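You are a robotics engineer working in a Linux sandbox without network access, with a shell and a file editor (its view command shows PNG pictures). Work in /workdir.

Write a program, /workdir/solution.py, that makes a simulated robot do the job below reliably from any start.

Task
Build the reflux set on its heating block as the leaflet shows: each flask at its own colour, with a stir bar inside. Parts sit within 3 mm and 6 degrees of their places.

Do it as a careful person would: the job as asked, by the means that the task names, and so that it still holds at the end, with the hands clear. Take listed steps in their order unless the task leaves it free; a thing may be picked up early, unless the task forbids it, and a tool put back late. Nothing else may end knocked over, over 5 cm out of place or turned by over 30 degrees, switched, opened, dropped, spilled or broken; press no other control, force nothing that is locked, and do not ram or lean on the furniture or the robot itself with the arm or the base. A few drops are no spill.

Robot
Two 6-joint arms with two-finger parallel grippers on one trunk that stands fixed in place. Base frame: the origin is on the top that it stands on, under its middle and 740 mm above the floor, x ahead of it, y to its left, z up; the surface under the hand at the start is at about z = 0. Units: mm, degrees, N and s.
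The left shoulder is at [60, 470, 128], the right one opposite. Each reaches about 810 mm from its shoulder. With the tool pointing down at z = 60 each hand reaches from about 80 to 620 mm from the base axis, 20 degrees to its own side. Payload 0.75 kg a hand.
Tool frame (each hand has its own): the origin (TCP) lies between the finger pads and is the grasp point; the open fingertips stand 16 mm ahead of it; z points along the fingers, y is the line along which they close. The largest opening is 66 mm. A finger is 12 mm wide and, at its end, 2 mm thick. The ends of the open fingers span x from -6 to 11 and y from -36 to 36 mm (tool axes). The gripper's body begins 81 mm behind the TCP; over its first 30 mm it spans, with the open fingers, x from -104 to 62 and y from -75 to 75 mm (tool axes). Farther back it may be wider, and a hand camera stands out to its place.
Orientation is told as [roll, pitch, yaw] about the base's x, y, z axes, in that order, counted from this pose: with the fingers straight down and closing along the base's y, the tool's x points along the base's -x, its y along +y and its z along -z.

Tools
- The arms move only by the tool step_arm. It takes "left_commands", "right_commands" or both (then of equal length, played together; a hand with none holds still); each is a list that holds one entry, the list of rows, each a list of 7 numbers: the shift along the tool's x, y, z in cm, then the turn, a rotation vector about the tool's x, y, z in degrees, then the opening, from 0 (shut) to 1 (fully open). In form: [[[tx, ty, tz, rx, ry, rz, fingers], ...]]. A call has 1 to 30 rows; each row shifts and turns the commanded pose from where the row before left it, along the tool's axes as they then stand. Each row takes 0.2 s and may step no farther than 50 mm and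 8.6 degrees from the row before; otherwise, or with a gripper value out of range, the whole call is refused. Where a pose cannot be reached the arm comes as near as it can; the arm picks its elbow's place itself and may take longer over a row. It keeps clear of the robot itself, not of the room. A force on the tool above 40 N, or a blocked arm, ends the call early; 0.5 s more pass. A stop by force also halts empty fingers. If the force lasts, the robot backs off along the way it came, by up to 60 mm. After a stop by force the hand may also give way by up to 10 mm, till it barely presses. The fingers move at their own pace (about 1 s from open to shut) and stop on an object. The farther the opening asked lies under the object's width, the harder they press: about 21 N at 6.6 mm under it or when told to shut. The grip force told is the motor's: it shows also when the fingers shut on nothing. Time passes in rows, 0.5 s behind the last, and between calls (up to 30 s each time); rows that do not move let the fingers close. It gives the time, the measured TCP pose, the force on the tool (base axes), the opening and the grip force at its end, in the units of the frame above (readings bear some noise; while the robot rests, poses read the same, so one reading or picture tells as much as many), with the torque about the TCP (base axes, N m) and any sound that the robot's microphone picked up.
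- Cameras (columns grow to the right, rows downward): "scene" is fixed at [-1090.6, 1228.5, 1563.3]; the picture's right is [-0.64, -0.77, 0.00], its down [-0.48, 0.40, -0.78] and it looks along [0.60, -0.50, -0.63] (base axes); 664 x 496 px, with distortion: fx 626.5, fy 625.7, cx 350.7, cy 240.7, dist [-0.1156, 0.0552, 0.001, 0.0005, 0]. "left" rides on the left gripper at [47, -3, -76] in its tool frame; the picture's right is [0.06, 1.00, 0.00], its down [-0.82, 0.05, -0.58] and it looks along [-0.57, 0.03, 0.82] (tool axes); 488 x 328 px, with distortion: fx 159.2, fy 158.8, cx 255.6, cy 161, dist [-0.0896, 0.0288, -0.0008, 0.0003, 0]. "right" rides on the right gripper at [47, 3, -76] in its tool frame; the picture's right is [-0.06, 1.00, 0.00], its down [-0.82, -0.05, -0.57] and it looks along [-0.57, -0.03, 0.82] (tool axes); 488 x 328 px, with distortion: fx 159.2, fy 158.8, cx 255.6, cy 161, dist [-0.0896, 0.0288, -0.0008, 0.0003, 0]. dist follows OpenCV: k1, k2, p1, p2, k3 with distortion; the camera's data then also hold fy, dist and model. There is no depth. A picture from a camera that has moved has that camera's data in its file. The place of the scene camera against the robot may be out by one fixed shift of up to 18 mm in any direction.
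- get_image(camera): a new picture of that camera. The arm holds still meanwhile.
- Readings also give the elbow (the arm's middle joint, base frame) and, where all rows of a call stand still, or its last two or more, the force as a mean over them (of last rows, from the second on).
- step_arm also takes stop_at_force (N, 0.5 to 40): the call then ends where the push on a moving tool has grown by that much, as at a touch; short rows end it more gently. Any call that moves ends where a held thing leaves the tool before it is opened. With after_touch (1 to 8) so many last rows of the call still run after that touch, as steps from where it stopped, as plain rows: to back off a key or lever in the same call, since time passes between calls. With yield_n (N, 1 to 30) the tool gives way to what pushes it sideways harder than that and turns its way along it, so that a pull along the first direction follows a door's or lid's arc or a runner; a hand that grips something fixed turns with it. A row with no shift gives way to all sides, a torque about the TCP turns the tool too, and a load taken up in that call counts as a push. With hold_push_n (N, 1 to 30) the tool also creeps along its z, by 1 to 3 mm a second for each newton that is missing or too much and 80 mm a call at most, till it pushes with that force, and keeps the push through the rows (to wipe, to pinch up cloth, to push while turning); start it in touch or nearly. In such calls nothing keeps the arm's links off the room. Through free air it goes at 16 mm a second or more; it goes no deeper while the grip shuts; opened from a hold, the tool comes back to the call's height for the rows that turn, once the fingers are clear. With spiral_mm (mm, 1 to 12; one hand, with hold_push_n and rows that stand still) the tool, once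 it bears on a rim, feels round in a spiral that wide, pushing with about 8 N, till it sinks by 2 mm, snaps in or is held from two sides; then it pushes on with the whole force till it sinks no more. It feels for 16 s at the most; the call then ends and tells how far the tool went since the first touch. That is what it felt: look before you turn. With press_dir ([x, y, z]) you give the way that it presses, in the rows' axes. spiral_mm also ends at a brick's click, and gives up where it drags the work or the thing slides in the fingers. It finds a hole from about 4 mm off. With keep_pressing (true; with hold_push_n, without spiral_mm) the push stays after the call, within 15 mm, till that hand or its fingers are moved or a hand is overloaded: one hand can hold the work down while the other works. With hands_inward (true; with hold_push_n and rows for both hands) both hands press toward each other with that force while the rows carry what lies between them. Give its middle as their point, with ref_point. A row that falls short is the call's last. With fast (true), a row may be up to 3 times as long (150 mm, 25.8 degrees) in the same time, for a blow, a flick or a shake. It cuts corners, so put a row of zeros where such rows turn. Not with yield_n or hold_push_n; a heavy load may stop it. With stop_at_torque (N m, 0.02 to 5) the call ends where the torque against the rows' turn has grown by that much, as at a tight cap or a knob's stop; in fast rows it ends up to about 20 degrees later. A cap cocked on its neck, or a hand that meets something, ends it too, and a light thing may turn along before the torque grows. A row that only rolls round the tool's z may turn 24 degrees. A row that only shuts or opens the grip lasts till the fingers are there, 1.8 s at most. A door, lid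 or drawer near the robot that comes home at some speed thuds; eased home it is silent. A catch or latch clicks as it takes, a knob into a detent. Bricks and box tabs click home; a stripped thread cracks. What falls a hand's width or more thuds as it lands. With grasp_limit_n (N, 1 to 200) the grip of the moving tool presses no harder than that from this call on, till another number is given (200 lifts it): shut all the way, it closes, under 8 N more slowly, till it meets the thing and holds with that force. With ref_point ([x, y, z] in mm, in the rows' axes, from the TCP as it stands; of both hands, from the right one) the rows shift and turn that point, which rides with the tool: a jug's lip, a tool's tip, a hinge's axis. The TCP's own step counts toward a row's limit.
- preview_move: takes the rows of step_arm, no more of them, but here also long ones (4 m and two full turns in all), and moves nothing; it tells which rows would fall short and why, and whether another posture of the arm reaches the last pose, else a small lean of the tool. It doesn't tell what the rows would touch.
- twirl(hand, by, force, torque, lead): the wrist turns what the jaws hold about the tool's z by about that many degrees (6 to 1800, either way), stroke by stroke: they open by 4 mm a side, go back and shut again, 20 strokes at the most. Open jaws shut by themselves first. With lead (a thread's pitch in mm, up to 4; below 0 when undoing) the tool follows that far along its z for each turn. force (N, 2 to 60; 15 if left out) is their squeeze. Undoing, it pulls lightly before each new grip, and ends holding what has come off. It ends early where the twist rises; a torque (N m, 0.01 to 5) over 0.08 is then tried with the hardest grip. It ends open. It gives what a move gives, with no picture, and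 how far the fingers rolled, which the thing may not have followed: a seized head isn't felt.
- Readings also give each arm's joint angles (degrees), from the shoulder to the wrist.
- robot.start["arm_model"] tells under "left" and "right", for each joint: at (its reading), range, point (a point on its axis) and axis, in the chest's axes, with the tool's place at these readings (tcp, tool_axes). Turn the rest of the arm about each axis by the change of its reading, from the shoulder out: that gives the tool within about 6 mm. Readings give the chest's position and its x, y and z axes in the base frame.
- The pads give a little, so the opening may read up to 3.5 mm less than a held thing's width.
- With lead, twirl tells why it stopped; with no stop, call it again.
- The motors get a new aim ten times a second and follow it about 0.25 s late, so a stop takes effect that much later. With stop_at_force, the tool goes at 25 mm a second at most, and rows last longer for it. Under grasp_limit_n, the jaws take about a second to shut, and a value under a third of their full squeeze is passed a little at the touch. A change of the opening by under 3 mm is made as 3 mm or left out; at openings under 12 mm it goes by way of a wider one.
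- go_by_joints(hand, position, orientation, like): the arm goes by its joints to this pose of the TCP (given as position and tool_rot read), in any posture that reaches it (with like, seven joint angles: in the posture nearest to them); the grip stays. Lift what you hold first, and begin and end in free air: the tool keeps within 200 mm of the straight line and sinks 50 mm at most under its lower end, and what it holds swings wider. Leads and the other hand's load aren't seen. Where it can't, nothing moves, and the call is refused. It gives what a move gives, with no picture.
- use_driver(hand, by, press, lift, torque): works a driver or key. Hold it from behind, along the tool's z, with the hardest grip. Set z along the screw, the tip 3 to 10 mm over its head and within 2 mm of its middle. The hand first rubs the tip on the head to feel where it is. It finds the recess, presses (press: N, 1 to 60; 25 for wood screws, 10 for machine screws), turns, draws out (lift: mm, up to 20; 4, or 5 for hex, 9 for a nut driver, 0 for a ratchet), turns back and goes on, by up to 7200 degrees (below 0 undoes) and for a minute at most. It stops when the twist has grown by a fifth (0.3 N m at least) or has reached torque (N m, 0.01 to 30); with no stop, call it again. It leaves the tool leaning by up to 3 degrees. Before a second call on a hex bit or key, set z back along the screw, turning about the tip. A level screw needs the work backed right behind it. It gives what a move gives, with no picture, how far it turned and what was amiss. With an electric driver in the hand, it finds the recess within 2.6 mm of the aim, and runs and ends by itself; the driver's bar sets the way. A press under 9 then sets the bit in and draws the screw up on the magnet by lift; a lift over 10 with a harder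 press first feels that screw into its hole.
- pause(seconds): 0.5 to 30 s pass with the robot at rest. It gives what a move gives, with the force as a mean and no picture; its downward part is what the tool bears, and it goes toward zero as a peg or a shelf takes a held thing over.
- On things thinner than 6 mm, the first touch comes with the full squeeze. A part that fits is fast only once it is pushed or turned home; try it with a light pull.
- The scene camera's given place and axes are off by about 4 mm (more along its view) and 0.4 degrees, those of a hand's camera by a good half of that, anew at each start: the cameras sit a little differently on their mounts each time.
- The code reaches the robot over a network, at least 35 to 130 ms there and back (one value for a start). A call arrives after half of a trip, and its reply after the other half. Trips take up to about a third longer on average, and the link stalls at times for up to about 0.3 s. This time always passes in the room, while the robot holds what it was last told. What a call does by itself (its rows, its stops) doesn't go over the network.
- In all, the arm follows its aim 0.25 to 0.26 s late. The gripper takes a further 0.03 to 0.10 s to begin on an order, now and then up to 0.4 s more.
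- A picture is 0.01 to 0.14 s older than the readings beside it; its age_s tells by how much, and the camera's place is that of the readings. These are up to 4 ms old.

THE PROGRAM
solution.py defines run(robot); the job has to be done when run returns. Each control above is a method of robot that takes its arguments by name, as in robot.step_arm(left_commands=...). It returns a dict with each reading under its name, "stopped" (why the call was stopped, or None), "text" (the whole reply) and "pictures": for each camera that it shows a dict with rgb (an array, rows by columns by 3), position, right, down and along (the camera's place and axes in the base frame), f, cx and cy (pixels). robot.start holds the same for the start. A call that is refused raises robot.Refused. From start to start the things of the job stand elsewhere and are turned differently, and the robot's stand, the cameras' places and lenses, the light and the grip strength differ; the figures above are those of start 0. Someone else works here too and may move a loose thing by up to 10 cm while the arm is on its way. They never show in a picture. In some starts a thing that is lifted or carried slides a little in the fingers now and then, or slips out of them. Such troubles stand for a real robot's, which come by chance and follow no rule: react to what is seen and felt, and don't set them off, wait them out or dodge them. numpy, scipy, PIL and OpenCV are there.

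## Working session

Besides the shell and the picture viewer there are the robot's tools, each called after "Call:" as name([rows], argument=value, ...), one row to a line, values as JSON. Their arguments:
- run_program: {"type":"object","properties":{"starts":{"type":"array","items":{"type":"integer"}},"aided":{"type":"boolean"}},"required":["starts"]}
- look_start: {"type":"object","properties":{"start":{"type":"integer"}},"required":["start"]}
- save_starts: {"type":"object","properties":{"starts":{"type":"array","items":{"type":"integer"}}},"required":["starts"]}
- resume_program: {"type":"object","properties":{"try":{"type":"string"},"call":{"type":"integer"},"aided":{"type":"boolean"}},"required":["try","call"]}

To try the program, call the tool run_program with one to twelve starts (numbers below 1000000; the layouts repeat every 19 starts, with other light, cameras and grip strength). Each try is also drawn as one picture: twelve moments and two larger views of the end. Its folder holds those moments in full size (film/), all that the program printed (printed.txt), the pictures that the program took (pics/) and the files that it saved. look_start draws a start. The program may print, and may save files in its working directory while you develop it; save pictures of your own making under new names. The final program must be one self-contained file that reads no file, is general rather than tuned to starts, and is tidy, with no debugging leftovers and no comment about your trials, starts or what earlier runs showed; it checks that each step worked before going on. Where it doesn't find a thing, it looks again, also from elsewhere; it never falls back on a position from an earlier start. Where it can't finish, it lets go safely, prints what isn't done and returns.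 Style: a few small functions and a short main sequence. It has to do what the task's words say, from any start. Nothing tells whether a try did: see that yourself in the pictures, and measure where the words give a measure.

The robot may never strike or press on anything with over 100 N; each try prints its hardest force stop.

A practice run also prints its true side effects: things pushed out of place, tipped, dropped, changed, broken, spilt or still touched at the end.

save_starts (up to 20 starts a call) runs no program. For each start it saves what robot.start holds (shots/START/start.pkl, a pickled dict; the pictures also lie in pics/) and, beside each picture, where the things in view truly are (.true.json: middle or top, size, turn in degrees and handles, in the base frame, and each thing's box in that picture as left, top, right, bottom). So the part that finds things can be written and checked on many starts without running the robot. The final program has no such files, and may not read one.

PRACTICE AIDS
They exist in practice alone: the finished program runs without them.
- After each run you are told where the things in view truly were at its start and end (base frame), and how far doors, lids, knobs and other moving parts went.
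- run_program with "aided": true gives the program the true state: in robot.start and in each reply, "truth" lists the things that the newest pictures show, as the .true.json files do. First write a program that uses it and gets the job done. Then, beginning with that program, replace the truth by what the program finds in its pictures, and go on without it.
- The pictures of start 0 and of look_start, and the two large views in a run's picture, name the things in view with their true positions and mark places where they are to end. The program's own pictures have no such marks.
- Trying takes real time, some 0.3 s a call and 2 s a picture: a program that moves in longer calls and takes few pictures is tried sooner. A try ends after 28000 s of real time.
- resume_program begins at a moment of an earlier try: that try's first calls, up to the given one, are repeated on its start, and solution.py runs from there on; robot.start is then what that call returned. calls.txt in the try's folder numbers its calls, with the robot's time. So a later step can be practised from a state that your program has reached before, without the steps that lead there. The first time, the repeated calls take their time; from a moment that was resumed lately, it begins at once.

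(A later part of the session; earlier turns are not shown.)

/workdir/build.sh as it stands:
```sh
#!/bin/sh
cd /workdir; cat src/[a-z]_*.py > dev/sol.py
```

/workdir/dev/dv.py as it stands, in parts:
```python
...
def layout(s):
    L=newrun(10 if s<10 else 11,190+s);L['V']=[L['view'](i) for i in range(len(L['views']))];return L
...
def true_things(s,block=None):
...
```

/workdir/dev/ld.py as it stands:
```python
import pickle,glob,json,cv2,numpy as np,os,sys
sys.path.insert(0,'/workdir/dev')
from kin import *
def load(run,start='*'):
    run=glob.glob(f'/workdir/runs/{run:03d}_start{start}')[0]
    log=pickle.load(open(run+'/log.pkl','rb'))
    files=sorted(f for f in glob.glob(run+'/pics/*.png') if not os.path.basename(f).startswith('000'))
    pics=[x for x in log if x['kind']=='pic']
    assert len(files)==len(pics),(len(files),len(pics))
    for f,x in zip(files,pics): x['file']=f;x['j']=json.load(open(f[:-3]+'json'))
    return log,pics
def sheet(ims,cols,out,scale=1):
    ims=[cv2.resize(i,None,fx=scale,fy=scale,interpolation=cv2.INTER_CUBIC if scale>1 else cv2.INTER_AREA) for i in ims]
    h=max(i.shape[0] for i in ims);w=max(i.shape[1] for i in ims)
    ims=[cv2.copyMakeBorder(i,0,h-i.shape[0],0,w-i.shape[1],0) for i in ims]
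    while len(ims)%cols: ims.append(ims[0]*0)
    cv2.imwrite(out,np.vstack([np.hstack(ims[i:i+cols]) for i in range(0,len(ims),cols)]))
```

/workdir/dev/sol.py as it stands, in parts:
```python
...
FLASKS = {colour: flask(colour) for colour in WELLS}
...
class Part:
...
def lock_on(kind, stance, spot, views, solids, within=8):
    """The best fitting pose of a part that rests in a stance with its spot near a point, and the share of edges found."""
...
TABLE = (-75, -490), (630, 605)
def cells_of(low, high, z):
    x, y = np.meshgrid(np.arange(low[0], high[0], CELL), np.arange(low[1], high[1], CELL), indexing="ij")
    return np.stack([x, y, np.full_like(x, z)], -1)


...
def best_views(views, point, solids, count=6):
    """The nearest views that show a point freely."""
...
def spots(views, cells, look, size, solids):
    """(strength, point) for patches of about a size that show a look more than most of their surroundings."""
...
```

```bash
cd /workdir; cat src/g_job.py src/h_hands.py; cat dev/x2.py dev/dv.py dev/t_detect.py dev/rec.py dev/fake.py
```

```text
# ---------------------------------------------------------------- the table

UNSEEN = [box(np.eye(4), (-150, -600, 0), (700, 600, 135)), box(np.eye(4), (480, -600, 0), (700, 600, 280))]


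class Bench:
    """What is known of the table and the things on it."""

    def __init__(self, robot):
        self.arms = [Arm(robot, "left", 1), Arm(robot, "right", -1)]
        self.block, self.fixtures, self.parts = None, UNSEEN, []

    def solids(self, arm, without=()):
        other = next(a for a in self.arms if a is not arm)
        centres, radii = arm_balls(other, other.joints, OPEN)
        bulk = [drum(pose(c), -r - 15, r + 15, r + 40) for c, r in zip(centres[::-2], radii[::-2]) if r > 25]
        bulk.append(drum(other.tool, -100, 20, 85))
        return ROBOT + bulk + self.fixtures + [s for part in self.parts if part not in (arm.load, *without) for s in part.solids()]

    def go(self, arm, joints):
        travel(arm, joints, self.solids(arm))

    def use(self, arm):
        """Parks the other arm."""
        for other in self.arms:
            if other is not arm and effort(other.joints, parking(other)) > 5:
                self.go(other, parking(other))

    def peer(self, arm, point, earlier=(), **options):
        self.go(arm, viewpoint(arm, point, self.solids(arm), earlier, **options))
        arm.fingers(arm.opening, 1)
        return arm.look()


def sight_block(bench, arm):
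    """Views of the block from many sides, with its pose in each, and all views that were taken."""
    views, sightings = [], []
    for x, y in product((270, 170, 370), (50, -70, 170)):
        views.append(bench.peer(arm, np.array([x, y, BLOCK_TOP]), ranges=(160, 200), leans=(0, 15)))
        frame = find_block(views[-1])
        if frame is not None:
            break
    else:
        raise Failed("the block was not found")
    sightings.append((views[-1], frame))
    for k in range(16):
        point = carry(frame, np.array([[0, (-40, 30)[k % 2], BLOCK_TOP]]))[0]
        views.append(bench.peer(arm, point, views, ranges=(120, 150, 190), leans=(-20, 0, 20, 35, 50)))
        seen = find_block(views[-1])
        if seen is not None:
            sightings.append((views[-1], seen))
        if len(sightings) == 9:
            return sightings, views
    raise Failed(f"the {arm.name} camera does not see the block well")


def survey(bench, arm):
    """Views of the arm's half of the table, two of each patch."""
    views = []
    for x, y in ((300, 70), (450, 70), (450, 250), (430, 430), (280, 450), (300, 260), (160, 330), (10, 270), (30, 140), (160, 130)):
        point, pair = np.array([x, y * arm.side, 20]), []
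        for _ in range(2):
            pair.append(bench.peer(arm, point, pair, ranges=(170, 210, 250), leans=(0, 15, 30)))
        views += pair
    return views


# ---------------------------------------------------------------- picking and placing

APPROACH = 45
HEADINGS = np.arange(0, 360, 10)


def awkwardness(arm, tools, moves, solids, opening):
    """A cost for each tool pose, from how tight it is there and after each (rise, step back)."""
    joints = arm.solve(np.array([shift(Z, rise) @ tools @ shift(Z, -back) for rise, back in moves]))
    gaps = room(arm, joints, solids, opening).min(0)
    return strain(joints).max(0) + ((12 - gaps).clip(0) / 4) ** 2 + 99 * (gaps < 1.5)


def placings(bench, arm, part, grip, seat):
    """Tool poses that bring a part, held so, to its seat, and their costs."""
    tools = seat @ spin(Z, HEADINGS) @ inv(grip)
    moves = ((0, 0), (0, 20), (0, APPROACH), (20, 0), (40, 0))
    load, arm.load = arm.load, None
    costs = awkwardness(arm, tools, moves, bench.solids(arm, [part]), part.kind.width + 14)
    arm.load = load
    return tools, costs


def best_grasp(bench, arm, part, seat):
    """The cost, tool pose and opening of the best way to take a part so that it can be brought to its seat."""
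    kind, options = part.kind, [(99, None, None, None)]
    tilt = tilt_of(part.frame)
    frame = pose(part.frame[:3, 3]) @ spin(Z, np.degrees(np.arctan2(part.frame[1, 2], part.frame[0, 2]))) @ spin(Y, tilt)
    frames = [frame, frame @ pose(kind.length * Z, 180 * X)] if kind is BAR and tilt > 45 else [frame]
    rolls = HEADINGS if tilt < 60 else np.array([0]) if kind is BAR else np.array([0, -8, 8])
    solids = bench.solids(arm)
    for frame, (rank, lean) in product(frames, enumerate(kind.leans)):
        if rank / 3 > min(option[0] for option in options):
            continue
        grasp = shift(Z, kind.hold) @ leaning(0, lean) @ pose((-1, 0, -kind.bite))
        tools = frame @ spin(Z, rolls) @ grasp
        tips = carry(tools, np.array([(x, y * (kind.width / 2 + 2), 16) for x in (-6, 11) for y in (1, -1)]))
        tools = shift(Z, (1.3 - tips[..., 2].min(1)).clip(0)) @ tools
        common = rank / 3 + placings(bench, arm, part, inv(grasp), seat)[1].min() + effort(arm.joints, arm.solve(tools)) / 150
        common += 5 * np.abs(tools[:, 2, 1])
        for spare, extra in ((26, 0), (14, 0.5)):
            costs = common + extra + awkwardness(arm, tools, ((0, 0), (0, 20), (0, APPROACH), (30, 0)), solids, kind.width + spare)
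            options.append((costs.min(), tools[costs.argmin()], kind.width + spare, frame))
    return min(options, key=lambda option: option[0])


def measure(bench, arm, part, views):
    """Finds a part anew in close views, near the place where it was."""
    stance = min(part.kind.stances, key=lambda s: abs(s[0] - tilt_of(part.frame)))
    frame, share = lock_on(part.kind, stance, carry(part.frame, stance[3] * Z[None])[0], views, 10)
    print(f"   measure {part.kind.name} {share:.2f} moved {Part(part.kind, frame).middle - part.middle} axis {frame[:3, 2]}")
    if share < 0.4:
        raise Failed(f"the {part.kind.name} is not where it was")
    part.frame = frame


def pick(bench, arm, part, seat):
    kind, views = part.kind, []
    arm.opening = OPEN
    for _ in range(2):
        views.append(bench.peer(arm, part.middle, views, leans=(15, 30, 45) if tilt_of(part.frame) < 30 else (-15, 5, 25)))
    measure(bench, arm, part, views)
    cost, tool, opening, part.frame = best_grasp(bench, arm, part, seat)
    if cost >= 99:
        raise Failed(f"the {kind.name} cannot be gripped")
    grip = inv(tool) @ part.frame
    print(f"   grasp cost {cost:.1f} opening {opening} lean {180 - tilt_of(grip):.0f} tool {tool[:3, 3]} {tool[:3, 2]}")
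    arm.fingers(opening)
    bench.go(arm, arm.solve(tool @ shift(Z, -APPROACH)))
    arm.slide(tool @ shift(Z, -22))
    arm.settle(tool @ shift(Z, -22), 1.5)
    views.append(arm.look())
    frame, share = fit(kind, part.frame, views, stance_slack(part.frame))
    print(f"   last look {share:.2f} moved {frame[:3, 3] - part.frame[:3, 3]}")
    part.frame = frame
    tool = frame @ inv(grip)
    arm.slide(tool @ shift(Z, -5), 8)
    arm.settle(tool, 0.7, (0, 0, 12))
    arm.look()
    arm.fingers(0, 6)
    arm.grip = inv(arm.tool) @ part.frame
    print(f"   gap {arm.gap} err {(inv(tool) @ arm.tool)[:3, 3]} {turn_of(inv(tool) @ arm.tool)}")
    if abs(arm.gap - kind.width + 1) > 3.5:
        raise Failed(f"the fingers missed the {kind.name}")
    arm.load = part
    arm.slide(shift(Z, 32) @ arm.tool, 8)
    measure_grip(arm, [arm.look()])


def measure_grip(arm, views):
    """Finds how the load sits in the fingers."""
    kind = arm.load.kind
    grip, share = fit(kind, arm.grip, [view.from_hand() for view in views], (2, 1, 2, 1, 3, 1), shift(Z, kind.bite))
    print(f"   grip {share:.2f} tip moved {grip[:3, 3] - arm.grip[:3, 3]} turned {turn_of(grip @ inv(arm.grip))} gap {arm.gap}")
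    arm.grip = grip


def aligned(arm, seat):
    """The tool pose nearest to the present one that puts the load on the seat's axis, with its foot at the seat."""
    return seat @ spin(Z, turn_of(inv(seat) @ arm.tool @ arm.grip)[2]) @ inv(arm.grip)


def lower(arm, goal):
    """Goes straight down to a tool pose, or until the load rests on something. Gives the height that is left."""
    sag, stalls = arm.sag.copy(), 0
    for _ in range(25):
        height = (arm.tool - goal)[2, 3]
        if height < 0.5 or stalls == 3:
            break
        step = min(height + 0.5, 3)
        arm.follow([arm.solve(shift(Z, height - step) @ goal)])
        stalls = stalls + 1 if height - (arm.tool - goal)[2, 3] < 0.3 * step else 0
        print("      ", (arm.tool - goal) @ arm.grip[:, 3], arm.robot.last[arm.name + "_wrist_force"])
        arm.sag = sag.copy()
    arm.send([arm.motors - sag])
    return (arm.tool - goal)[2, 3]


def place(bench, arm, seat, depth, host=None):
    """Lowers the load by depth into its seat, which rides on the host part if there is one, and lets go."""
    part = arm.load
    tools, costs = placings(bench, arm, part, arm.grip, seat)
    costs += effort(arm.joints, arm.solve(tools)) / 150
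    if costs.min() >= 99:
        raise Failed(f"the {part.kind.name} cannot be brought to its place")
    tool, views = tools[costs.argmin()], []
    print(f"   place cost {costs.min():.1f} {tool[:3, 2]} {arm.solve(tool)}")
    for side in (30, -30):
        bench.go(arm, arm.solve(shift(Z, depth + 22) @ tool @ shift(Y, side)))
        arm.fingers(0, 1)
        views.append(arm.look())
    bench.go(arm, arm.solve(shift(Z, depth + 14) @ tool))
    views.append(arm.look())
    measure_grip(arm, views)
    if host:
        frame, share = fit(host.kind, host.frame, views, (2, 2, 1, 0.3, 0.3, 0.1))
        print(f"   host {share:.2f} moved {(frame - host.frame) @ [0, 0, host.kind.length, 1]}")
        seat, host.frame = frame @ inv(host.frame) @ seat, frame
    tool = aligned(arm, pose(seat[:3, 3]))
    arm.settle(shift(Z, depth + 7) @ tool, 1, arm.grip[:3, 3])
    arm.settle(shift(Z, depth + 4) @ tool, 0.6, arm.grip[:3, 3])
    arm.look()
    left = lower(arm, shift(Z, 0 if part.kind is BAR else -4) @ tool)
    arm.look()
    print(f"   lowered, left {left - 4:.1f}")
    part.frame = arm.tool @ arm.grip
    arm.fingers(part.kind.width + 14, 5)
    arm.load = None
    arm.slide(arm.tool @ shift(Z, -APPROACH), 10)
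    arm.look()
from rec import *
from sol import *
import json
def from_truth(b,robot):
    s=None
    T={t['name']:t['centre'] for t in robot.start['truth']}
    import os,sys;sys.path.insert(0,'/workdir');import lay;cwd=os.getcwd();s=int(cwd.split('start')[-1])%19;os.chdir('/workdir');th=lay.things(s);os.chdir(cwd)
    b.fixtures=[box(b.block,(-70,-165,0),(62,141,33)),box(b.block,(-39,-138,0),(39,109,62))]
    for t in th:
        n=t['name'];c=np.array(t['centre']);sz=np.array(t['size']);F=pose(c,t['yaw']*Z)
        if 'stand' in n: b.fixtures.append(box(F,-sz/2,sz/2));continue
        if 'leaflet' in n: b.fixtures.append(box(pose(c*[1,1,0],(t['yaw']+90)*Z)@pose((-96,0,0),20*Y),(0,-215,-20),(200,215,290)));continue
        k=FLASKS[n.split('-')[0]] if 'flask' in n else BAR if 'bar' in n else CONDENSER if 'cond' in n else TUBE if 'tube' in n else THERMOMETER
        b.parts.append(Part(k,pose(c)@spin(Z,t['yaw']-90)@spin(Y,t['tilt'])@shift(Z,-k.length/2)))
def setup(robot):
    b=Bench(robot);S=[]
    for arm in b.arms:
        b.use(arm);s,v=sight_block(b,arm);S+=s
    LOG['block']=b.block=calibrate(b.arms,S);from_truth(b,robot);return b
def inspect(b,arm,part):
    views=[];arm.opening=OPEN
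    for _ in range(3): views.append(b.peer(arm,carry(part.frame,np.array([[0,0,part.kind.length-15]]))[0],views,leans=(15,30,45)))
    f,q=fit(part.kind,part.frame,views,(3,3,3,3,3,.1));note('insp',part.kind.name,f,[v.n for v in views]);part.frame=f
    print(f'   inspect {q:.2f} foot {(inv(b.block)@f)[:3,3]} axis {f[:3,2]}')
def run(robot):
    robot=Rec(robot)
    try:
        b=setup(robot);L,R=b.arms;free=list(b.parts);F={};C={}
        def job(kind,seat,depth,host=None,arms=b.arms):
            opts=[(best_grasp(b,a,p,seat)[0],i,a,p) for i,(a,p) in enumerate(product(arms,[p for p in free if p.kind is kind]))]
            if not opts: return
            c,_,a,p=min(opts);print(robot.t,kind.name,a.name,p.middle,'%.1f'%c,'view',len(LOG['views']),'call',robot.n);free.remove(p);b.use(a)
            if host and kind is not BAR: inspect(b,a,host)
            if host: seat=pose(carry(host.frame,np.array([[0,0,host.kind.length-depth]]))[0])
            pick(b,a,p,seat);place(b,a,seat,depth,host)
            if kind is BAR: b.parts.remove(p)
            else: inspect(b,a,p)
            return p
        for c in('green','blue','red'): F[c]=job(FLASKS[c],b.block@pose((0,WELLS[c],WELL_FLOOR)),16,arms=[L])
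        for c in F: job(BAR,F[c].frame@shift(Z,65),3,F[c],arms=[L])
        job(THERMOMETER,b.block@pose((0,PROBE_HOLE,62-25)),25)
        for c in('red','blue','green'): C[c]=job(CONDENSER,F[c].frame@shift(Z,48),20,F[c])
        for c in C: job(TUBE,C[c].frame@shift(Z,101),19,C[c])
    except Failed as e: print('FAILED',e)
    finally: save()
from ld import load,sheet,glob,pickle,json,os,ik,SIDE
import sol,time
from sol import *
np.set_printoptions(precision=2,suppress=True,linewidth=190)
class FA(Arm):
    def __init__(s,h,e=None): s.name=h;s.side=SIDE[h];s.adopt(np.zeros(17) if e is None else e);s.load=None
def newrun(run,start='*',cal=True):
    d=glob.glob(f'/workdir/runs/{run:03d}_start{start}')[0];L=pickle.load(open(d+'/log.pkl','rb'))
    files=sorted((f for f in glob.glob(d+'/pics/*.png') if not os.path.basename(f).startswith('000')),key=lambda f:int(os.path.basename(f).split('_')[0]))
    A={h:FA(h,L['cal_'+h] if cal else None) for h in SIDE};L['arms']=A;L['dir']=d
    def view(i):
        x=L['views'][i];a=A[x['h']];a.motors=x['motors'];a.gap=x['gap'];v=View(a,{**x['j'],'rgb':cv2.imread(files[i])[...,::-1]});v.n=i;v.file=files[i];v.x=x;return v
    L['view']=view
    return L
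def raw(v,sc=1): 
    im=cv2.resize(cv2.imread(v.file)[::-1,::-1],None,fx=sc,fy=sc,interpolation=cv2.INTER_AREA if sc<1 else cv2.INTER_CUBIC);cv2.putText(im,str(v.n),(4,16),0,.6,(0,255,255),1);return im
def oldview(A,x):
    h=x['cam'];A[h].motors=ik(h,x['p'],x['R'],False);return View(A[h],{**x['j'],'rgb':cv2.imread(x['file'])[...,::-1]})
def overlay(v,shape,T,sc=6,pad=12,found=True,size=None):
    P,u,n,w=match(v,shape,T,2);E=v.project(carry(T,shape.edges(carry(inv(T),v.camera[:3,3][None])[0])[0]))
    c=v.project(carry(T,np.array([shape.middle*0,shape.middle*2])));E=np.r_[E,c];E=E[(E>-999).all(1)]
    if not len(E): return np.zeros((8,8,3),np.uint8)
    lo=np.clip(E.min(0)-pad,0,[480,320]).astype(int);hi=np.clip(E.max(0)+pad,lo+8,[488,328]).astype(int)
    if size: sc=size/max(hi-lo)
    im=np.uint8(np.clip(v.rgb[lo[1]:hi[1],lo[0]:hi[0],::-1]*125,0,255));o=cv2.resize(im,None,fx=sc,fy=sc,interpolation=cv2.INTER_CUBIC)
    if len(P) and found is not None:
      for a,b,ww in zip(v.project(carry(T,P)),u,w):
        f=lambda a:tuple(((a-lo+.5)*sc*8-4).astype(int))
        cv2.circle(o,f(a),9,(0,255,0) if ww>0 else (0,0,255),-1,cv2.LINE_AA,3)
        if ww>0 and found: cv2.line(o,f(a),f(b),(0,255,255),1,cv2.LINE_AA,3)
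    return o[::-1,::-1]
def layout(s):
    L=newrun(10 if s<10 else 11,190+s);L['V']=[L['view'](i) for i in range(len(L['views']))];return L
TRUTH=json.load(open('/workdir/dev/truth.json'))
def true_things(s,block=None):
    "name, pose (middle; z axis = part axis) in the calibrated frame"
    M=np.eye(4)
    if block is not None: M=block@inv(pose((np.round((block[0,3]-8)/50)*50+8,np.round((block[1,3]-13)/50)*50+13,0)))
    out=[]
    for t in TRUTH[str(s%19)]:
        F=M@pose(t['centre'])@spin(Z,t['yaw']-90)@spin(Y,t['tilt'])
        if not any(n==t['name'] and norm(F[:3,3]-G[:3,3])<12 for n,G in out): out.append((t['name'],F))
    return out
def kind_of(n): return None if 'stand' in n or 'leaf' in n or 'block' in n else FLASKS[n.split('-')[0]] if 'flask' in n else BAR if 'bar' in n else CONDENSER if 'cond' in n else TUBE if 'tube' in n else THERMOMETER
def true_solids(s,B,cond=False):
    D=dict(true_things(s,B));S=ROBOT+[box(B,*c) for c in BLOCK_BULK]
    F=D['reflux leaflet']@spin(Z,180)@pose((-96,0,-133));S.append(box(F@pose((0,0,4),29*Y),(0,-215,-20),(150,215,300)))
    for n,l,h in(('guard tube stand',188,34),('stir bar stand',132,14),('condenser stand',177,30))[:2+cond]: S+=stand(D[n]@shift(Z,-h/2),l,h)
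    return S
from dv import *
import sys
for s in map(int,sys.argv[1:]):
    L=layout(s);V=L['V'];B=L['block'];T=true_things(s,B);D=dict(T);t=time.time();o=[]
    FX,so=find_fixtures(V,B);parts=[]
    for k,cnt in [*((f,1) for f in FLASKS.values()),(THERMOMETER,1),(CONDENSER,3),(TUBE,3),(BAR,3)]:
        R=search(k,cnt,V,FX+[x for p in parts for x in p.solids()],so);parts+=R;tr=[F[:3,3] for n,F in T if kind_of(n) is k]
        d=[min(norm(p.middle-x) for x in tr) for p in R]
        o.append(k.name[:3]+' '+' '.join('%d%s'%(p.share*100,'' if e<4 else '!%.0f'%e) for p,e in zip(R,d))+' MISS'*(cnt-len(R)))
    pickle.dump((B,FX,so,[(p.kind.name,p.frame) for p in parts]),open(f'/workdir/dev/bench{s}.pk','wb'))
    print(s,' | '.join(o),'%.0fs'%(time.time()-t),flush=True)
"dev recorder: logs views/moves for offline study"
import pickle,time,numpy as np,sol
np.set_printoptions(precision=2,suppress=True,linewidth=190)
LOG=dict(views=[],moves=[],notes=[])
class Rec:
    def __init__(s,robot): s.r=robot;s.start=robot.start;s.Refused=robot.Refused;s.t=0;s.n=0;s.truth=robot.start.get('truth')
    def __getattr__(s,k):
        f=getattr(s.r,k)
        def g(**kw):
            r=f(**kw);s.n+=1;s.t=r.get('t',s.t);s.last=r
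            if r.get('truth'): s.truth=r['truth']
            if k!='get_image' and (r['stopped'] or 'short' in r['text'].split('truth')[0]): print('!!',s.t,r['stopped'],[l for l in r['text'].split('\n') if 'short' in l and 'truth' not in l and 'stir' not in l][:2])
            return r
        return g
_look=sol.Arm.look
def look(a):
    v=_look(a);v.n=len(LOG['views']);p=a.robot.last['pictures'][a.name]
    LOG['views'].append(dict(h=a.name,motors=a.motors,gap=a.gap,t=a.robot.t,call=a.robot.n,truth=a.robot.last.get('truth'),j={k:x for k,x in p.items() if k!='rgb'},load=a.load and a.load.kind.name,grip=a.grip))
    return v
sol.Arm.look=look
_send=sol.Arm.send
def send(a,aims):
    try: _send(a,aims)
    finally: LOG['moves'].append((a.name,a.robot.t,len(aims),a.aim,a.motors,a.sag.copy(),a.robot.last.get(a.name+'_wrist_force'),a.gap))
sol.Arm.send=send
_adopt=sol.Arm.adopt
def adopt(a,e): _adopt(a,e);LOG['cal_'+a.name]=e.copy()
sol.Arm.adopt=adopt
def note(*a): LOG['notes'].append(a)
def save(): pickle.dump(LOG,open('log.pkl','wb'))
"kinematic stand-in for planning tests"
from sol import *
import sol,pickle
class Fake:
    class Refused(Exception): pass
    def __init__(s): s.start=pickle.load(open('/workdir/shots/3/start.pkl','rb'));s.T={};s.t=0;s.g={'left':66,'right':66}
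    def reply(s):
        r={'text':'','stopped':None,'t':s.t}
        for h,T in s.T.items(): r[h+'_position']=T[:3,3];r[h+'_tool_rot']=Rotation.from_matrix((T@DOWN)[:3,:3]).as_euler('xyz',degrees=True);r[h+'_finger_gap']=s.g[h]
        return r
    def go_by_joints(s,hand,position,orientation): s.T[hand]=pose(position)@DOWN;return s.reply()
    def step_arm(s,**k):
        for h in s.T:
            for r in k.get(h+'_commands',[[]])[0]:
                assert norm(r[:3])<5 and norm(r[3:6])<8.6,r
                s.T[h]=s.T[h]@pose(np.array(r[:3])*10,r[3:6]);s.t+=.2;s.g[h]=r[6]*66
        s.t+=.5;return s.reply()
    def get_image(s,camera):
        T=s.T[camera]@pose((47,0,-76),(-27.5,-27.5,87));p=dict(s.start['pictures'][camera]);p.update(position=T[:3,3],right=T[:3,0],down=T[:3,1],along=T[:3,2])
        return {'pictures':{camera:p}}
```

View /workdir/start0/pics/000_scene.png

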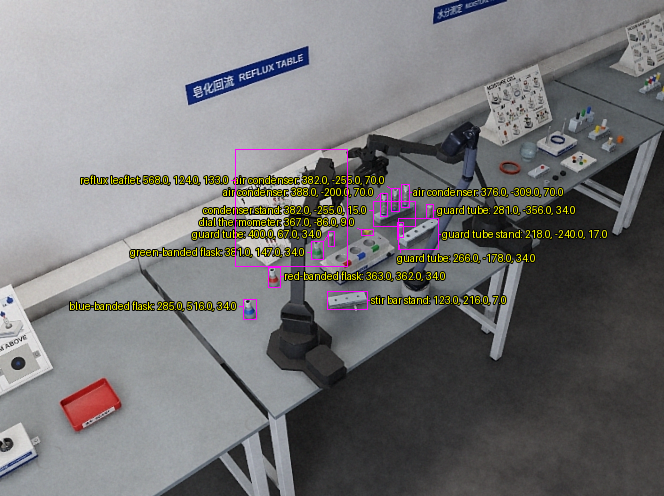

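```bash
cd /workdir; ls runs runs/009*; ls dev/bench; cat runs/009*/printed.txt | head -150 | cut -c1-170; cat dev/t.py
```

```text
runs:
002_start1
003_start1
005_start12
005_start3
005_start9
006_start3
007_start3
008_start12
008_start3
009_start12
010_start190
010_start191
010_start192
010_start193
010_start194
010_start195
010_start196
010_start197
010_start198
010_start199
011_start200
011_start201
011_start202
011_start203
011_start204
011_start205
011_start206
011_start207
011_start208

runs/009_start12:
calls.txt
film
film.png
log.pkl
pics
printed.txt
solution.py
bench0.pk
bench1.pk
bench10.pk
bench11.pk
bench2.pk
bench3.pk
bench4.pk
bench5.pk
bench6.pk
bench7.pk
bench8.pk
bench9.pk
98.5 green flask left [426. 206.  34.] 99.0 view 19 call 73
   measure green flask 0.73 moved [ 4.18 -0.54 -0.34] axis [-0.01  0.01  1.  ]
   grasp cost 0.6 opening 45 lean 40 tool [431.14 209.3   65.64] [-0.19 -0.62 -0.76]
   last look 0.72 moved [ 0.   -0.2  -0.14]
   gap 18.0 err [ 0.37 -0.08 -0.43] [ 0.08 -0.09  0.05]
   grip 0.87 tip moved [-0.27  0.13 -0.15] turned [ 0.27 -1.29 -0.22] gap 18.0
   place cost 0.2 [-0.31 -0.54 -0.78] [ 44.92  22.08  90.35  42.99  63.28 -93.91]
   grip 0.76 tip moved [ 0.03 -0.03  0.35] turned [ 0.13  0.08 -0.1 ] gap 18.0
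       [-0.77 -0.17 19.62  0.  ] [1.7, -1.4, 2.5]
       [-0.44 -0.15 17.42  0.  ] [1.5, -1.6, 3.4]
       [ 0.14  0.43 13.68  0.  ] [-1.7, 1.1, 1.6]
       [-0.85 -0.63 11.28  0.  ] [1.9, -1.0, 3.0]
       [-0.04 -0.66  8.17  0.  ] [-3.2, 5.4, 0.2]
       [0.61 0.39 4.86 0.  ] [1.4, 0.5, 6.0]
       [ 0.15 -1.1   4.56  0.  ] [2.7, -2.1, 8.1]
       [ 0.21 -1.4   4.57  0.  ] [0.8, 1.8, 11.4]
       [ 0.46 -1.52  4.55  0.  ] [-6.9, 8.6, 8.0]
   lowered, left 0.5
   inspect 0.62 foot [  0.91 -68.83  46.07] axis [0. 0. 1.]
165.3 blue flask left [308. 513.  34.] 1.1 view 33 call 140
   measure blue flask 0.81 moved [ 3.84 -0.11 -0.58] axis [ 0. -0.  1.]
   grasp cost 0.6 opening 45 lean 40 tool [314.57 510.23  65.42] [-0.47  0.44 -0.76]
   last look 0.78 moved [ 0.01  0.13 -0.06]
   gap 18.4 err [ 0.08 -1.59 -1.99] [0.25 0.4  0.05]
   grip 0.85 tip moved [-0.8  -0.3  -0.87] turned [-0.21 -0.95  0.17] gap 18.4
   place cost 0.5 [ 0.62  0.1  -0.78] [ 71.66  14.16 102.29 -43.11  63.89 101.56]
   grip 0.68 tip moved [-0.96 -1.8  -0.03] turned [ 0.14 -1.38 -0.12] gap 18.4
       [ 0.09 -1.06 20.92  0.  ] [-0.2, -0.3, 2.9]
       [ 0.45 -0.66 17.69  0.  ] [0.5, 0.8, 5.1]
       [ 1.39 -0.61 17.61  0.  ] [-0.5, -0.4, 10.0]
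       [ 1.77 -0.33 17.52  0.  ] [-3.7, -0.8, 11.3]
       [ 1.98 -0.12 17.32  0.  ] [-3.6, 1.0, 14.6]
   lowered, left 13.2
   inspect 0.21 foot [-1.34 -2.09 56.35] axis [0.06 0.04 1.  ]
227.5 red flask left [347. 339.  34.] 0.9 view 47 call 204
   measure red flask 0.76 moved [ 4.75 -0.17 -0.81] axis [-0. -0.  1.]
   grasp cost 0.7 opening 45 lean 40 tool [351.27 335.04  65.19] [ 0.08  0.64 -0.76]
   last look 0.76 moved [-0.06  0.08 -0.15]
   gap 18.0 err [-0.9  -0.59  1.64] [ 0.   -0.43  0.1 ]
   grip 0.87 tip moved [-1.17 -0.23 -0.51] turned [-0.17 -1.09  0.11] gap 18.0
   place cost 0.2 [ 0.6   0.21 -0.77] [ 68.33   7.64 112.51 -43.74  65.73 109.2 ]
   grip 0.74 tip moved [-0.82 -0.73  0.66] turned [-0.18 -0.81  0.08] gap 18.0
       [-0.6   0.34 20.68  0.  ] [-0.1, -1.6, 4.1]
       [-0.23 -0.06 17.26  0.  ] [0.0, -1.7, 3.2]
       [ 0.27  0.46 14.22  0.  ] [1.0, -0.4, 3.9]
       [ 0.35 -0.07 10.11  0.  ] [0.8, -1.1, 3.3]
       [0.32 0.54 5.88 0.  ] [0.8, -0.7, 3.5]
       [0.52 0.48 4.88 0.  ] [-1.5, -0.2, 7.0]
       [0.7  0.39 4.87 0.  ] [-4.8, 7.9, 5.7]
       [ 1.   -0.14  4.87  0.  ] [-7.1, 9.9, 10.7]
       [ 0.87 -0.49  4.77  0.  ] [-5.5, 0.0, 17.6]
   lowered, left 1.1
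   inspect 0.60 foot [ 0.93 68.18 45.77] axis [-0. -0.  1.]
290.7 stir bar left [ 99. 207.   4.] 3.5 view 61 call 271
   measure stir bar 0.96 moved [ 4.05 -0.02 -0.49] axis [-0.66  0.75 -0.  ]
   grasp cost 3.6 opening 34 lean 65 tool [110.26 198.81  18.34] [-0.28  0.32 -0.91]
   last look 0.97 moved [-0.01 -0.08 -0.08]
   gap 6.5 err [ 0.17 -0.61  1.24] [0.08 0.02 0.2 ]
   grip 0.40 tip moved [ 0.62 -0.86  0.69] turned [ 0.11 -0.07 -0.16] gap 6.5
   place cost 3.4 [ 0.91  0.   -0.42] [ 82.15  23.62  97.88 -71.6   70.76 116.53]
   grip 0.23 tip moved [-1.21  1.13 -1.18] turned [-0.13 -0.05  0.17] gap 6.5
   host 0.67 moved [-0.31  0.1  -0.26  0.  ]
       [-0.38  0.91  3.59  0.  ] [0.2, -1.3, 3.2]
       [-0.28  1.28 -0.55  0.  ] [-1.5, 8.5, 1.7]
   lowered, left -4.5
335.5 stir bar left [114. 305.   4.] 3.8 view 72 call 315
   measure stir bar 0.97 moved [ 4.46  0.04 -0.86] axis [-0.77  0.64 -0.  ]
   grasp cost 3.3 opening 34 lean 65 tool [126.8  298.04  18.34] [-0.32  0.27 -0.91]
   last look 0.97 moved [-0.08  0.   -0.05]
   gap 6.5 err [ 0.42 -0.42  1.48] [-0.05  0.22  0.12]
   grip 0.33 tip moved [ 0.27 -0.42  0.47] turned [ 0.04 -0.07 -0.05] gap 6.5
   place cost 3.8 [-0.69 -0.58 -0.43] [  29.9    28.68   87.46   58.84   95.24 -122.44]
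   grip 0.68 tip moved [ 0.26  0.96 -0.61] turned [-0.1   0.17  0.11] gap 6.5
   host 0.18 moved [-1.56 -0.32 -0.89  0.  ]
       [ 0.18 -1.3   0.27  0.  ] [0.9, -0.6, 2.4]
   lowered, left -4.0
379.1 stir bar left [402. 435.   4.] 3.7 view 83 call 360
   measure stir bar 1.00 moved [4.67 0.22 0.17] axis [ 0.89  0.45 -0.  ]
   grasp cost 3.6 opening 34 lean 65 tool [396.95 430.3   18.34] [ 0.38  0.19 -0.91]
   last look 1.00 moved [ 0.12 -0.06  0.01]
   gap 6.5 err [-1.83 -1.26 -0.17] [ 0.32 -0.1   0.04]
   grip 0.47 tip moved [-0.42 -0.65  0.23] turned [ 0.07 -0.09 -0.11] gap 6.5
   place cost 2.6 [-0.31 -0.85 -0.42] [  18.57    9.46  120.75   69.7    75.61 -128.01]
   grip 0.74 tip moved [-0.22 -0.23 -0.36] turned [ 0.05  0.1  -0.09] gap 6.5
   host 0.73 moved [ 0.2  -0.14  0.21  0.  ]
       [-0.14  0.7   3.88  0.  ] [0.1, 0.3, 2.8]
       [ 0.72 -0.06  0.36  0.  ] [1.3, 1.1, 2.9]
   lowered, left -4.2
425.1 thermometer right [ 212. -291.   39.] 0.8 view 94 call 407
   measure thermometer 0.61 moved [ 5.13 -0.75 -1.12] axis [ 0.01 -0.02  1.  ]
   grasp cost 0.3 opening 54 lean 55 tool [ 221.29 -294.24   67.06] [-0.73  0.39 -0.56]
   last look 0.58 moved [-0.36  0.42  0.09]
   gap 26.3 err [ 0.53 -0.24 -0.91] [0.08 0.03 0.12]
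   grip 0.51 tip moved [-0.16  0.29  0.82] turned [-0.28  1.61  0.41] gap 26.3
   place cost 0.8 [ 0.73  0.41 -0.55] [ 74.96  18.56 109.45 -83.42  36.94 110.14]
   grip 0.60 tip moved [ 0.55 -1.14 -0.62] turned [ 0.58  0.95 -0.88] gap 26.3
       [-0.91 -0.5  29.99  0.  ] [0.8, 1.5, 3.6]
       [-0.51 -0.8  27.01  0.  ] [1.1, 0.6, 3.9]
       [ 0.14  0.16 25.68  0.  ] [-0.4, -7.5, 4.0]
       [ 0.8  -0.28 19.86  0.  ] [2.1, 1.1, 3.8]
       [ 0.49 -0.22 16.26  0.  ] [0.7, 3.6, 3.8]
       [ 0.49  0.01 13.9   0.  ] [1.2, 2.7, 4.2]
       [0.61 0.13 9.1  0.  ] [1.3, 2.5, 4.0]
       [0.84 0.4  7.04 0.  ] [1.2, 2.5, 5.0]
       [0.79 0.48 5.51 0.  ] [2.2, 3.4, 3.8]
       [0.76 0.58 4.69 0.  ] [2.9, 3.8, 5.0]
       [ 0.97 -0.13  3.76  0.  ] [1.5, -2.2, 7.5]
       [1.58 0.6  3.35 0.  ] [-2.2, 0.2, 9.5]
       [1.59 0.52 3.35 0.  ] [-0.2, -0.7, 10.2]
       [1.69 0.42 3.25 0.  ] [-1.2, -5.7, 11.9]
   lowered, left -0.7
   inspect 0.56 foot [  -0.04 -118.94   36.53] axis [-0.01 -0.02  1.  ]
502.3 condenser right [ 385. -222.   70.] 0.4 view 108 call 481
   inspect 0.77 foot [ 0.76 68.24 45.65] axis [-0.01 -0.01  1.  ]
   measure condenser 0.65 moved [ 5.02 -0.95 -1.21] axis [0. 0. 1.]
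   grasp cost 0.2 opening 54 lean 45 tool [ 389.83 -225.04   82.32] [ 0.07  0.7  -0.71]
   last look 0.59 moved [ 0.69  0.76 -0.09]
   gap 26.6 err [ 0.29  0.45 -0.17] [ 0.41 -0.18  0.12]
   grip 0.98 tip moved [-0.27  0.17  1.69] turned [ 0.34  0.22 -0.34] gap 26.6
   place cost 0.7 [ 0.24  0.67 -0.7 ] [68.42 43.69 44.97  1.18 45.82 -1.69]
   grip 0.79 tip moved [ 0.48 -0.59  2.82] turned [-0.05  0.65  0.08] gap 26.6
   host 0.59 moved [0.14 0.07 0.23 0.  ]
       [-0.69  2.12 26.17  0.  ] [3.2, 8.7, 1.4]
       [-0.11  0.3  18.59  0.  ] [7.1, 18.1, 2.5]
       [ 1.3  -0.72 11.03  0.  ] [8.0, 21.2, 1.2]
       [ 1.09  1.26 11.04  0.  ] [8.0, 20.2, 2.2]
       [ 0.8  -0.71  3.79  0.  ] [0.0, 2.5, 2.7]
       [ 0.92 -0.09  1.94  0.  ] [5.9, 12.2, 3.2]
       [0.84 2.48 0.68 0.  ] [7.7, 17.3, 3.9]
       [-0.06 -0.11  0.85  0.  ] [7.2, 17.0, 3.9]
       [-0.25 -1.48  0.88  0.  ] [-6.3, -15.9, -2.5]
       [0.21 0.55 0.54 0.  ] [-3.3, -6.7, 1.9]
   lowered, left -3.4
   inspect 0.58 foot [ 0.77 68.53 93.04] axis [-0.01 -0.    1.  ]
577.7 condenser right [ 389. -167.   70.] 0.4 view 125 call 562
   inspect 0.16 foot [-2.95 -4.51 54.56] axis [0.06 0.1  0.99]
   measure condenser 0.59 moved [ 4.58 -1.08 -0.83] axis [-0.01  0.    1.  ]
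   grasp cost 0.7 opening 54 lean 45 tool [ 393.1  -170.13   82.7 ] [ 0.13  0.69 -0.71]
   last look 0.59 moved [-0.09  0.43  0.07]
   gap 26.6 err [-0.46  0.95 -1.12] [ 0.26  0.11 -0.72]
   grip 0.92 tip moved [-0.27  0.02  2.17] turned [ 0.62  0.06 -0.62] gap 26.3
   place cost 0.4 [-0.01  0.71 -0.71] [ 59.89  31.04  65.08  29.18  46.98 -43.51]
   grip 0.84 tip moved [-0.43  0.19  0.48] turned [ 0.05 -0.56 -0.06] gap 26.3
   host 0.15 moved [-0.27 -0.18  0.08  0.  ]
       [ 1.58 -0.32 27.47  0.  ] [9.2, 13.3, 2.6]
       [ 0.37  0.3  21.98  0.  ] [1.2, 2.6, 3.2]
       [-0.64  1.32 21.14  0.  ] [0.5, 2.7, 3.3]
       [ 1.73  0.1  15.21  0.  ] [1.3, 3.6, 3.2]
       [ 1.46  0.03 11.76  0.  ] [-2.2, -2.5, 1.4]
       [1.02 0.91 8.18 0.  ] [6.9, 11.8, 1.8]
from fake import *
import time,x2,os,json
np.set_printoptions(precision=2,suppress=True,linewidth=190)
BL=json.load(open('blocks.json'))
for s in range(19):
    r=Fake();b=Bench(r);b.block=pose((*BL[str(s)][:2],0));r.start['truth']=[]
    os.makedirs(f'/tmp/start{s}',exist_ok=True);os.chdir(f'/tmp/start{s}');x2.from_truth(b,r)
    for a in b.arms: a.motors=parking(a)
    free=list(b.parts);out=[];t=time.time()
    for k,y,z in [(FLASKS[c],WELLS[c],46) for c in('green','blue','red')]+[(BAR,y,111) for y in(-68,0,68)]+[(THERMOMETER,-120,37)]+[(k,y,z) for k,z in((CONDENSER,94),(TUBE,195)) for y in(68,0,-68)]:
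        seat=b.block@pose((0,y,z));o=[(*best_grasp(b,a,p,seat),a,p) for a in b.arms for p in free if p.kind is k]
        if not o: continue
        c,tool,op,fr,a,p=min(o,key=lambda x:x[0]);out.append('%s%s %.1f/%d'%(k.name[:2],a.name[0].upper(),c,0 if tool is None else round(180-tilt_of(inv(tool)@fr))));free.remove(p);p.frame=seat
        if k is BAR: b.parts.remove(p)
    print(s,' '.join(out),'%.0fs'%(time.time()-t))
```

```bash
cd /workdir/dev; python3 -c "
import json
T=json.load(open('truth.json'))
for s in range(19):
    o=[]
    for t in T[str(s)]:
        n=t['name']
        if 'seal' in n or 'leaf' in n: continue
        k={'stir bar':'b','air condenser':'C','guard tube':'T','dial thermometer':'TH'}.get(n, n[0]+'F' if 'flask' in n else None)
        if k: o.append('%s(%d,%d,%d%s)'%(k,*t['centre'],'' if t['tilt']<3 else ' t%d'%t['tilt']))
    print(s,' '.join(sorted(o)))
"
```

```text
0 C(376,-309,70) C(382,-255,70) C(388,-200,70) T(266,-178,34) T(281,-356,34) T(400,67,34) TH(367,-86,9 t77) bF(285,516,34) gF(381,147,34) rF(363,362,34)
1 C(284,-149,70) C(288,-204,70) C(291,-259,70) T(320,-355,34) T(60,-257,34) T(72,-187,34) TH(387,-105,8 t77) bF(251,366,34) gF(395,138,34) rF(291,271,34)
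2 C(429,-162,70) C(449,-110,70) C(469,-59,70) T(212,-252,34) T(241,-144,34) T(475,91,34) TH(381,-88,9 t77) bF(438,425,34) gF(473,174,34) rF(362,335,34)
3 C(362,-244,70) C(390,-197,70) C(419,-150,70) T(240,-306,34) T(352,-327,34) T(439,-36,34) TH(198,-103,9 t77) bF(375,370,34) gF(372,300,34) rF(451,269,34)
4 C(434,-134,70) C(437,-189,70) C(439,-244,70) T(173,-282,34) T(265,-65,34) T(473,-13,34) TH(302,-378,9 t77) bF(375,392,34) gF(360,318,34) rF(438,252,34)
5 C(437,-176,70) C(441,-121,70) C(445,-66,70) T(172,-232,34) T(224,-69,34) T(408,95,34) TH(304,-333,9 t77) bF(368,488,34) gF(336,270,34) rF(412,257,34)
6 C(310,-279,70) C(314,-224,70) C(318,-169,70) T(129,-322,34) T(343,-52,34) T(398,-279,34) TH(401,-197,9 t77) bF(366,293,34) gF(290,259,34) rF(325,372,34)
7 C(362,-209,70) C(373,-263,70) C(383,-317,70) T(182,-242,34) T(278,-156,34) T(448,-223,34) TH(484,-175,9 t77) bF(231,397,34) gF(414,156,34) rF(402,303,34)
8 C(258,-169,70) C(270,-223,70) C(281,-277,70) T(-38,-134,11 t90) T(339,-66,34) T(350,-166,34) TH(323,-345,9 t77) bF(278,342,34) gF(368,90,34) rF(360,284,34)
9 C(400,-185,70) C(416,-132,70) C(431,-79,70) T(146,-140,34) T(178,-376,34) T(365,75,34) TH(238,-390,8 t77) bF(440,383,34) gF(360,234,34) rF(322,360,34)
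10 C(369,-263,70) C(392,-312,70) C(415,-362,70) T(400,-58,34) T(410,79,34) T(67,-259,34) TH(98,-115,9 t77) bF(538,321,34) gF(505,192,34) rF(336,317,34)
11 C(351,-211,70) C(362,-157,70) C(374,-104,70) T(105,-70,11 t90) T(272,-307,34) T(451,43,34) TH(454,-215,8 t77) bF(265,486,34) gF(407,239,34) rF(479,283,34)
12 C(385,-222,70) C(389,-167,70) C(393,-113,70) T(315,-193,34) T(426,-39,34) T(461,-144,34) TH(212,-291,39) bF(308,513,34) gF(426,205,34) rF(347,339,34)
13 C(313,-190,70) C(323,-244,70) C(334,-298,70) T(335,-90,34) T(376,15,11 t90) T(419,-263,34) TH(61,-270,9 t77) bF(317,460,34) gF(383,135,34) rF(338,257,34)
14 C(303,-289,70) C(306,-234,70) C(310,-179,70) T(112,-322,34) T(387,3,34) T(403,-265,34) TH(411,-219,9 t77) bF(427,466,34) gF(363,217,34) rF(375,334,34)
15 C(336,-282,70) C(340,-227,70) C(344,-172,70) T(268,-221,11 t91) T(272,-174,34) T(353,-86,34) TH(141,-268,9 t77) bF(374,402,34) gF(385,82,34) rF(349,300,34)
16 C(448,-184,70) C(450,-129,70) C(453,-74,70) T(281,-189,11 t90) T(413,-323,34) T(453,-290,34) TH(37,-270,9 t77) bF(325,461,34) gF(439,179,34) rF(336,388,34)
17 C(273,-319,70) C(274,-264,70) C(275,-209,70) T(164,-124,28 t45) T(282,13,34) T(287,-70,34) TH(331,-75,9 t77) bF(302,425,34) gF(321,141,34) rF(348,269,34)
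18 C(339,-197,70) C(359,-249,70) C(378,-300,70) T(239,-354,34) T(394,120,34) T(397,-51,34) TH(330,-58,9 t77) bF(457,424,34) gF(334,235,34) rF(426,260,34)
```

```bash
cd /workdir/dev; ../build.sh; python3 -c "
import json
T=json.load(open('truth.json'))
print(sorted(set(t['name'] for s in T for t in T[s])))
for s in range(19): print(s,[(tuple(int(v) for v in t['centre']),int(t['tilt'])) for t in T[str(s)] if 'bar' in t['name'] and 'stand' not in t['name']])
"
cat > t2.py <<'E'
from dv import *
import sys
for s,c in ((5,'green'),(8,'blue'),(9,'red')):
    L=layout(s);V=L['V'];B=L['block'];T=true_things(s,B);D=dict(T)
    B,FX,so,P=pickle.load(open(f'bench/bench{s}.pk','rb'))
    k=FLASKS[c];tr=D[c+'-banded flask'][:3,3]
    for st in k.stances:
        cells=cells_of(*TABLE,st[1]+st[3]*np.cos(np.radians(st[0])))
        S=sorted(spots(V,cells,c,k.width,FX),key=lambda p:-p[0])[:4]
        print(s,c,tr,[(round(float(a),2),b[:2]) for a,b in S])
        for a,b in S[:1]:
            near=best_views(V,b,FX);f,q=lock_on(k,st,b,near,FX);print('  ',len(near),q,Part(k,f).middle)
E
python3 t2.py
```

```text
['air condenser', 'blue-banded flask', 'condenser stand', 'dial thermometer', 'green-banded flask', 'guard tube', 'guard tube stand', 'red-banded flask', 'reflux leaflet', 'seal ring', 'short stir bar', 'stir bar stand']
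0 [((231, 376, 4), 90), ((312, 271, 4), 90), ((74, 218, 4), 90)]
1 [((309, 381, 4), 90), ((12, 222, 4), 90), ((225, 216, 4), 90)]
2 [((258, 390, 18), 0), ((113, 282, 4), 90), ((156, 120, 4), 90)]
3 [((388, 234, 4), 90), ((202, 231, 4), 90), ((137, 324, 4), 90)]
4 [((273, 441, 4), 90), ((147, 347, 4), 90), ((295, 278, 4), 90)]
5 [((118, 286, 4), 90), ((79, 265, 4), 90), ((67, 184, 4), 90)]
6 [((216, 366, 4), 90), ((117, 223, 18), 0), ((237, 230, 4), 90)]
7 [((168, 214, 18), 0), ((412, 79, 4), 90), ((150, 351, 4), 90)]
8 [((219, 329, 4), 90), ((236, 215, 4), 90), ((75, 198, 4), 90)]
9 [((251, 409, 4), 90), ((299, 294, 4), 90), ((301, 229, 4), 90)]
10 [((166, 190, 4), 90), ((184, 314, 4), 90), ((419, 125, 4), 90)]
11 [((146, 282, 4), 90), ((75, 272, 4), 90), ((186, 238, 4), 90)]
12 [((402, 435, 4), 90), ((114, 305, 4), 90), ((99, 207, 4), 90)]
13 [((381, 318, 4), 90), ((304, 297, 4), 90), ((150, 152, 4), 90)]
14 [((305, 288, 4), 90), ((364, 288, 4), 90), ((384, 155, 4), 90)]
15 [((180, 371, 18), 0), ((291, 237, 4), 90), ((138, 110, 4), 90)]
16 [((121, 267, 4), 90), ((121, 320, 4), 90), ((275, 246, 4), 90)]
17 [((-15, 267, 4), 90), ((136, 212, 4), 90), ((169, 366, 18), 0)]
18 [((371, 323, 4), 90), ((148, 196, 4), 90), ((284, 265, 4), 90)]
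5 green [338.34 269.21  34.  ] [(0.14, array([322.5, 270. ])), (0.06, array([352.5, 262.5]))]
   6 0.167989417989418 [323.2  275.62  33.25]
5 green [338.34 269.21  34.  ] [(0.2, array([330. , 272.5])), (0.19, array([345., 275.])), (0.02, array([242.5,  40. ]))]
   6 0.25866666666666666 [337.25 283.42  17.61]
8 blue [279.76 342.07  34.  ] [(0.14, array([270. , 327.5])), (0.11, array([280., 360.])), (0.05, array([145., 130.])), (0.05, array([145.,  65.]))]
   6 0.14599483204134367 [268.31 330.76  32.03]
8 blue [279.76 342.07  34.  ] [(0.19, array([267.5, 350. ])), (0.04, array([147.5,  67.5])), (0.04, array([147.5, 135. ])), (0.03, array([177.5, -92.5]))]
   6 0.2063157894736842 [277.13 352.09  13.6 ]
9 red [319.46 361.18  34.  ] [(0.15, array([302.5, 365. ])), (0.13, array([305. , 352.5])), (0.05, array([ 177.5, -377.5])), (0.05, array([365.,  75.]))]
   6 0.18614718614718614 [302.16 358.92  33.2 ]
9 red [319.46 361.18  34.  ] [(0.25, array([310. , 367.5])), (0.03, array([367.5,  77.5])), (0.03, array([ 175., -380.])), (0.02, array([ 142.5, -140. ]))]
   6 0.21666666666666667 [313.5  372.27  15.2 ]
```

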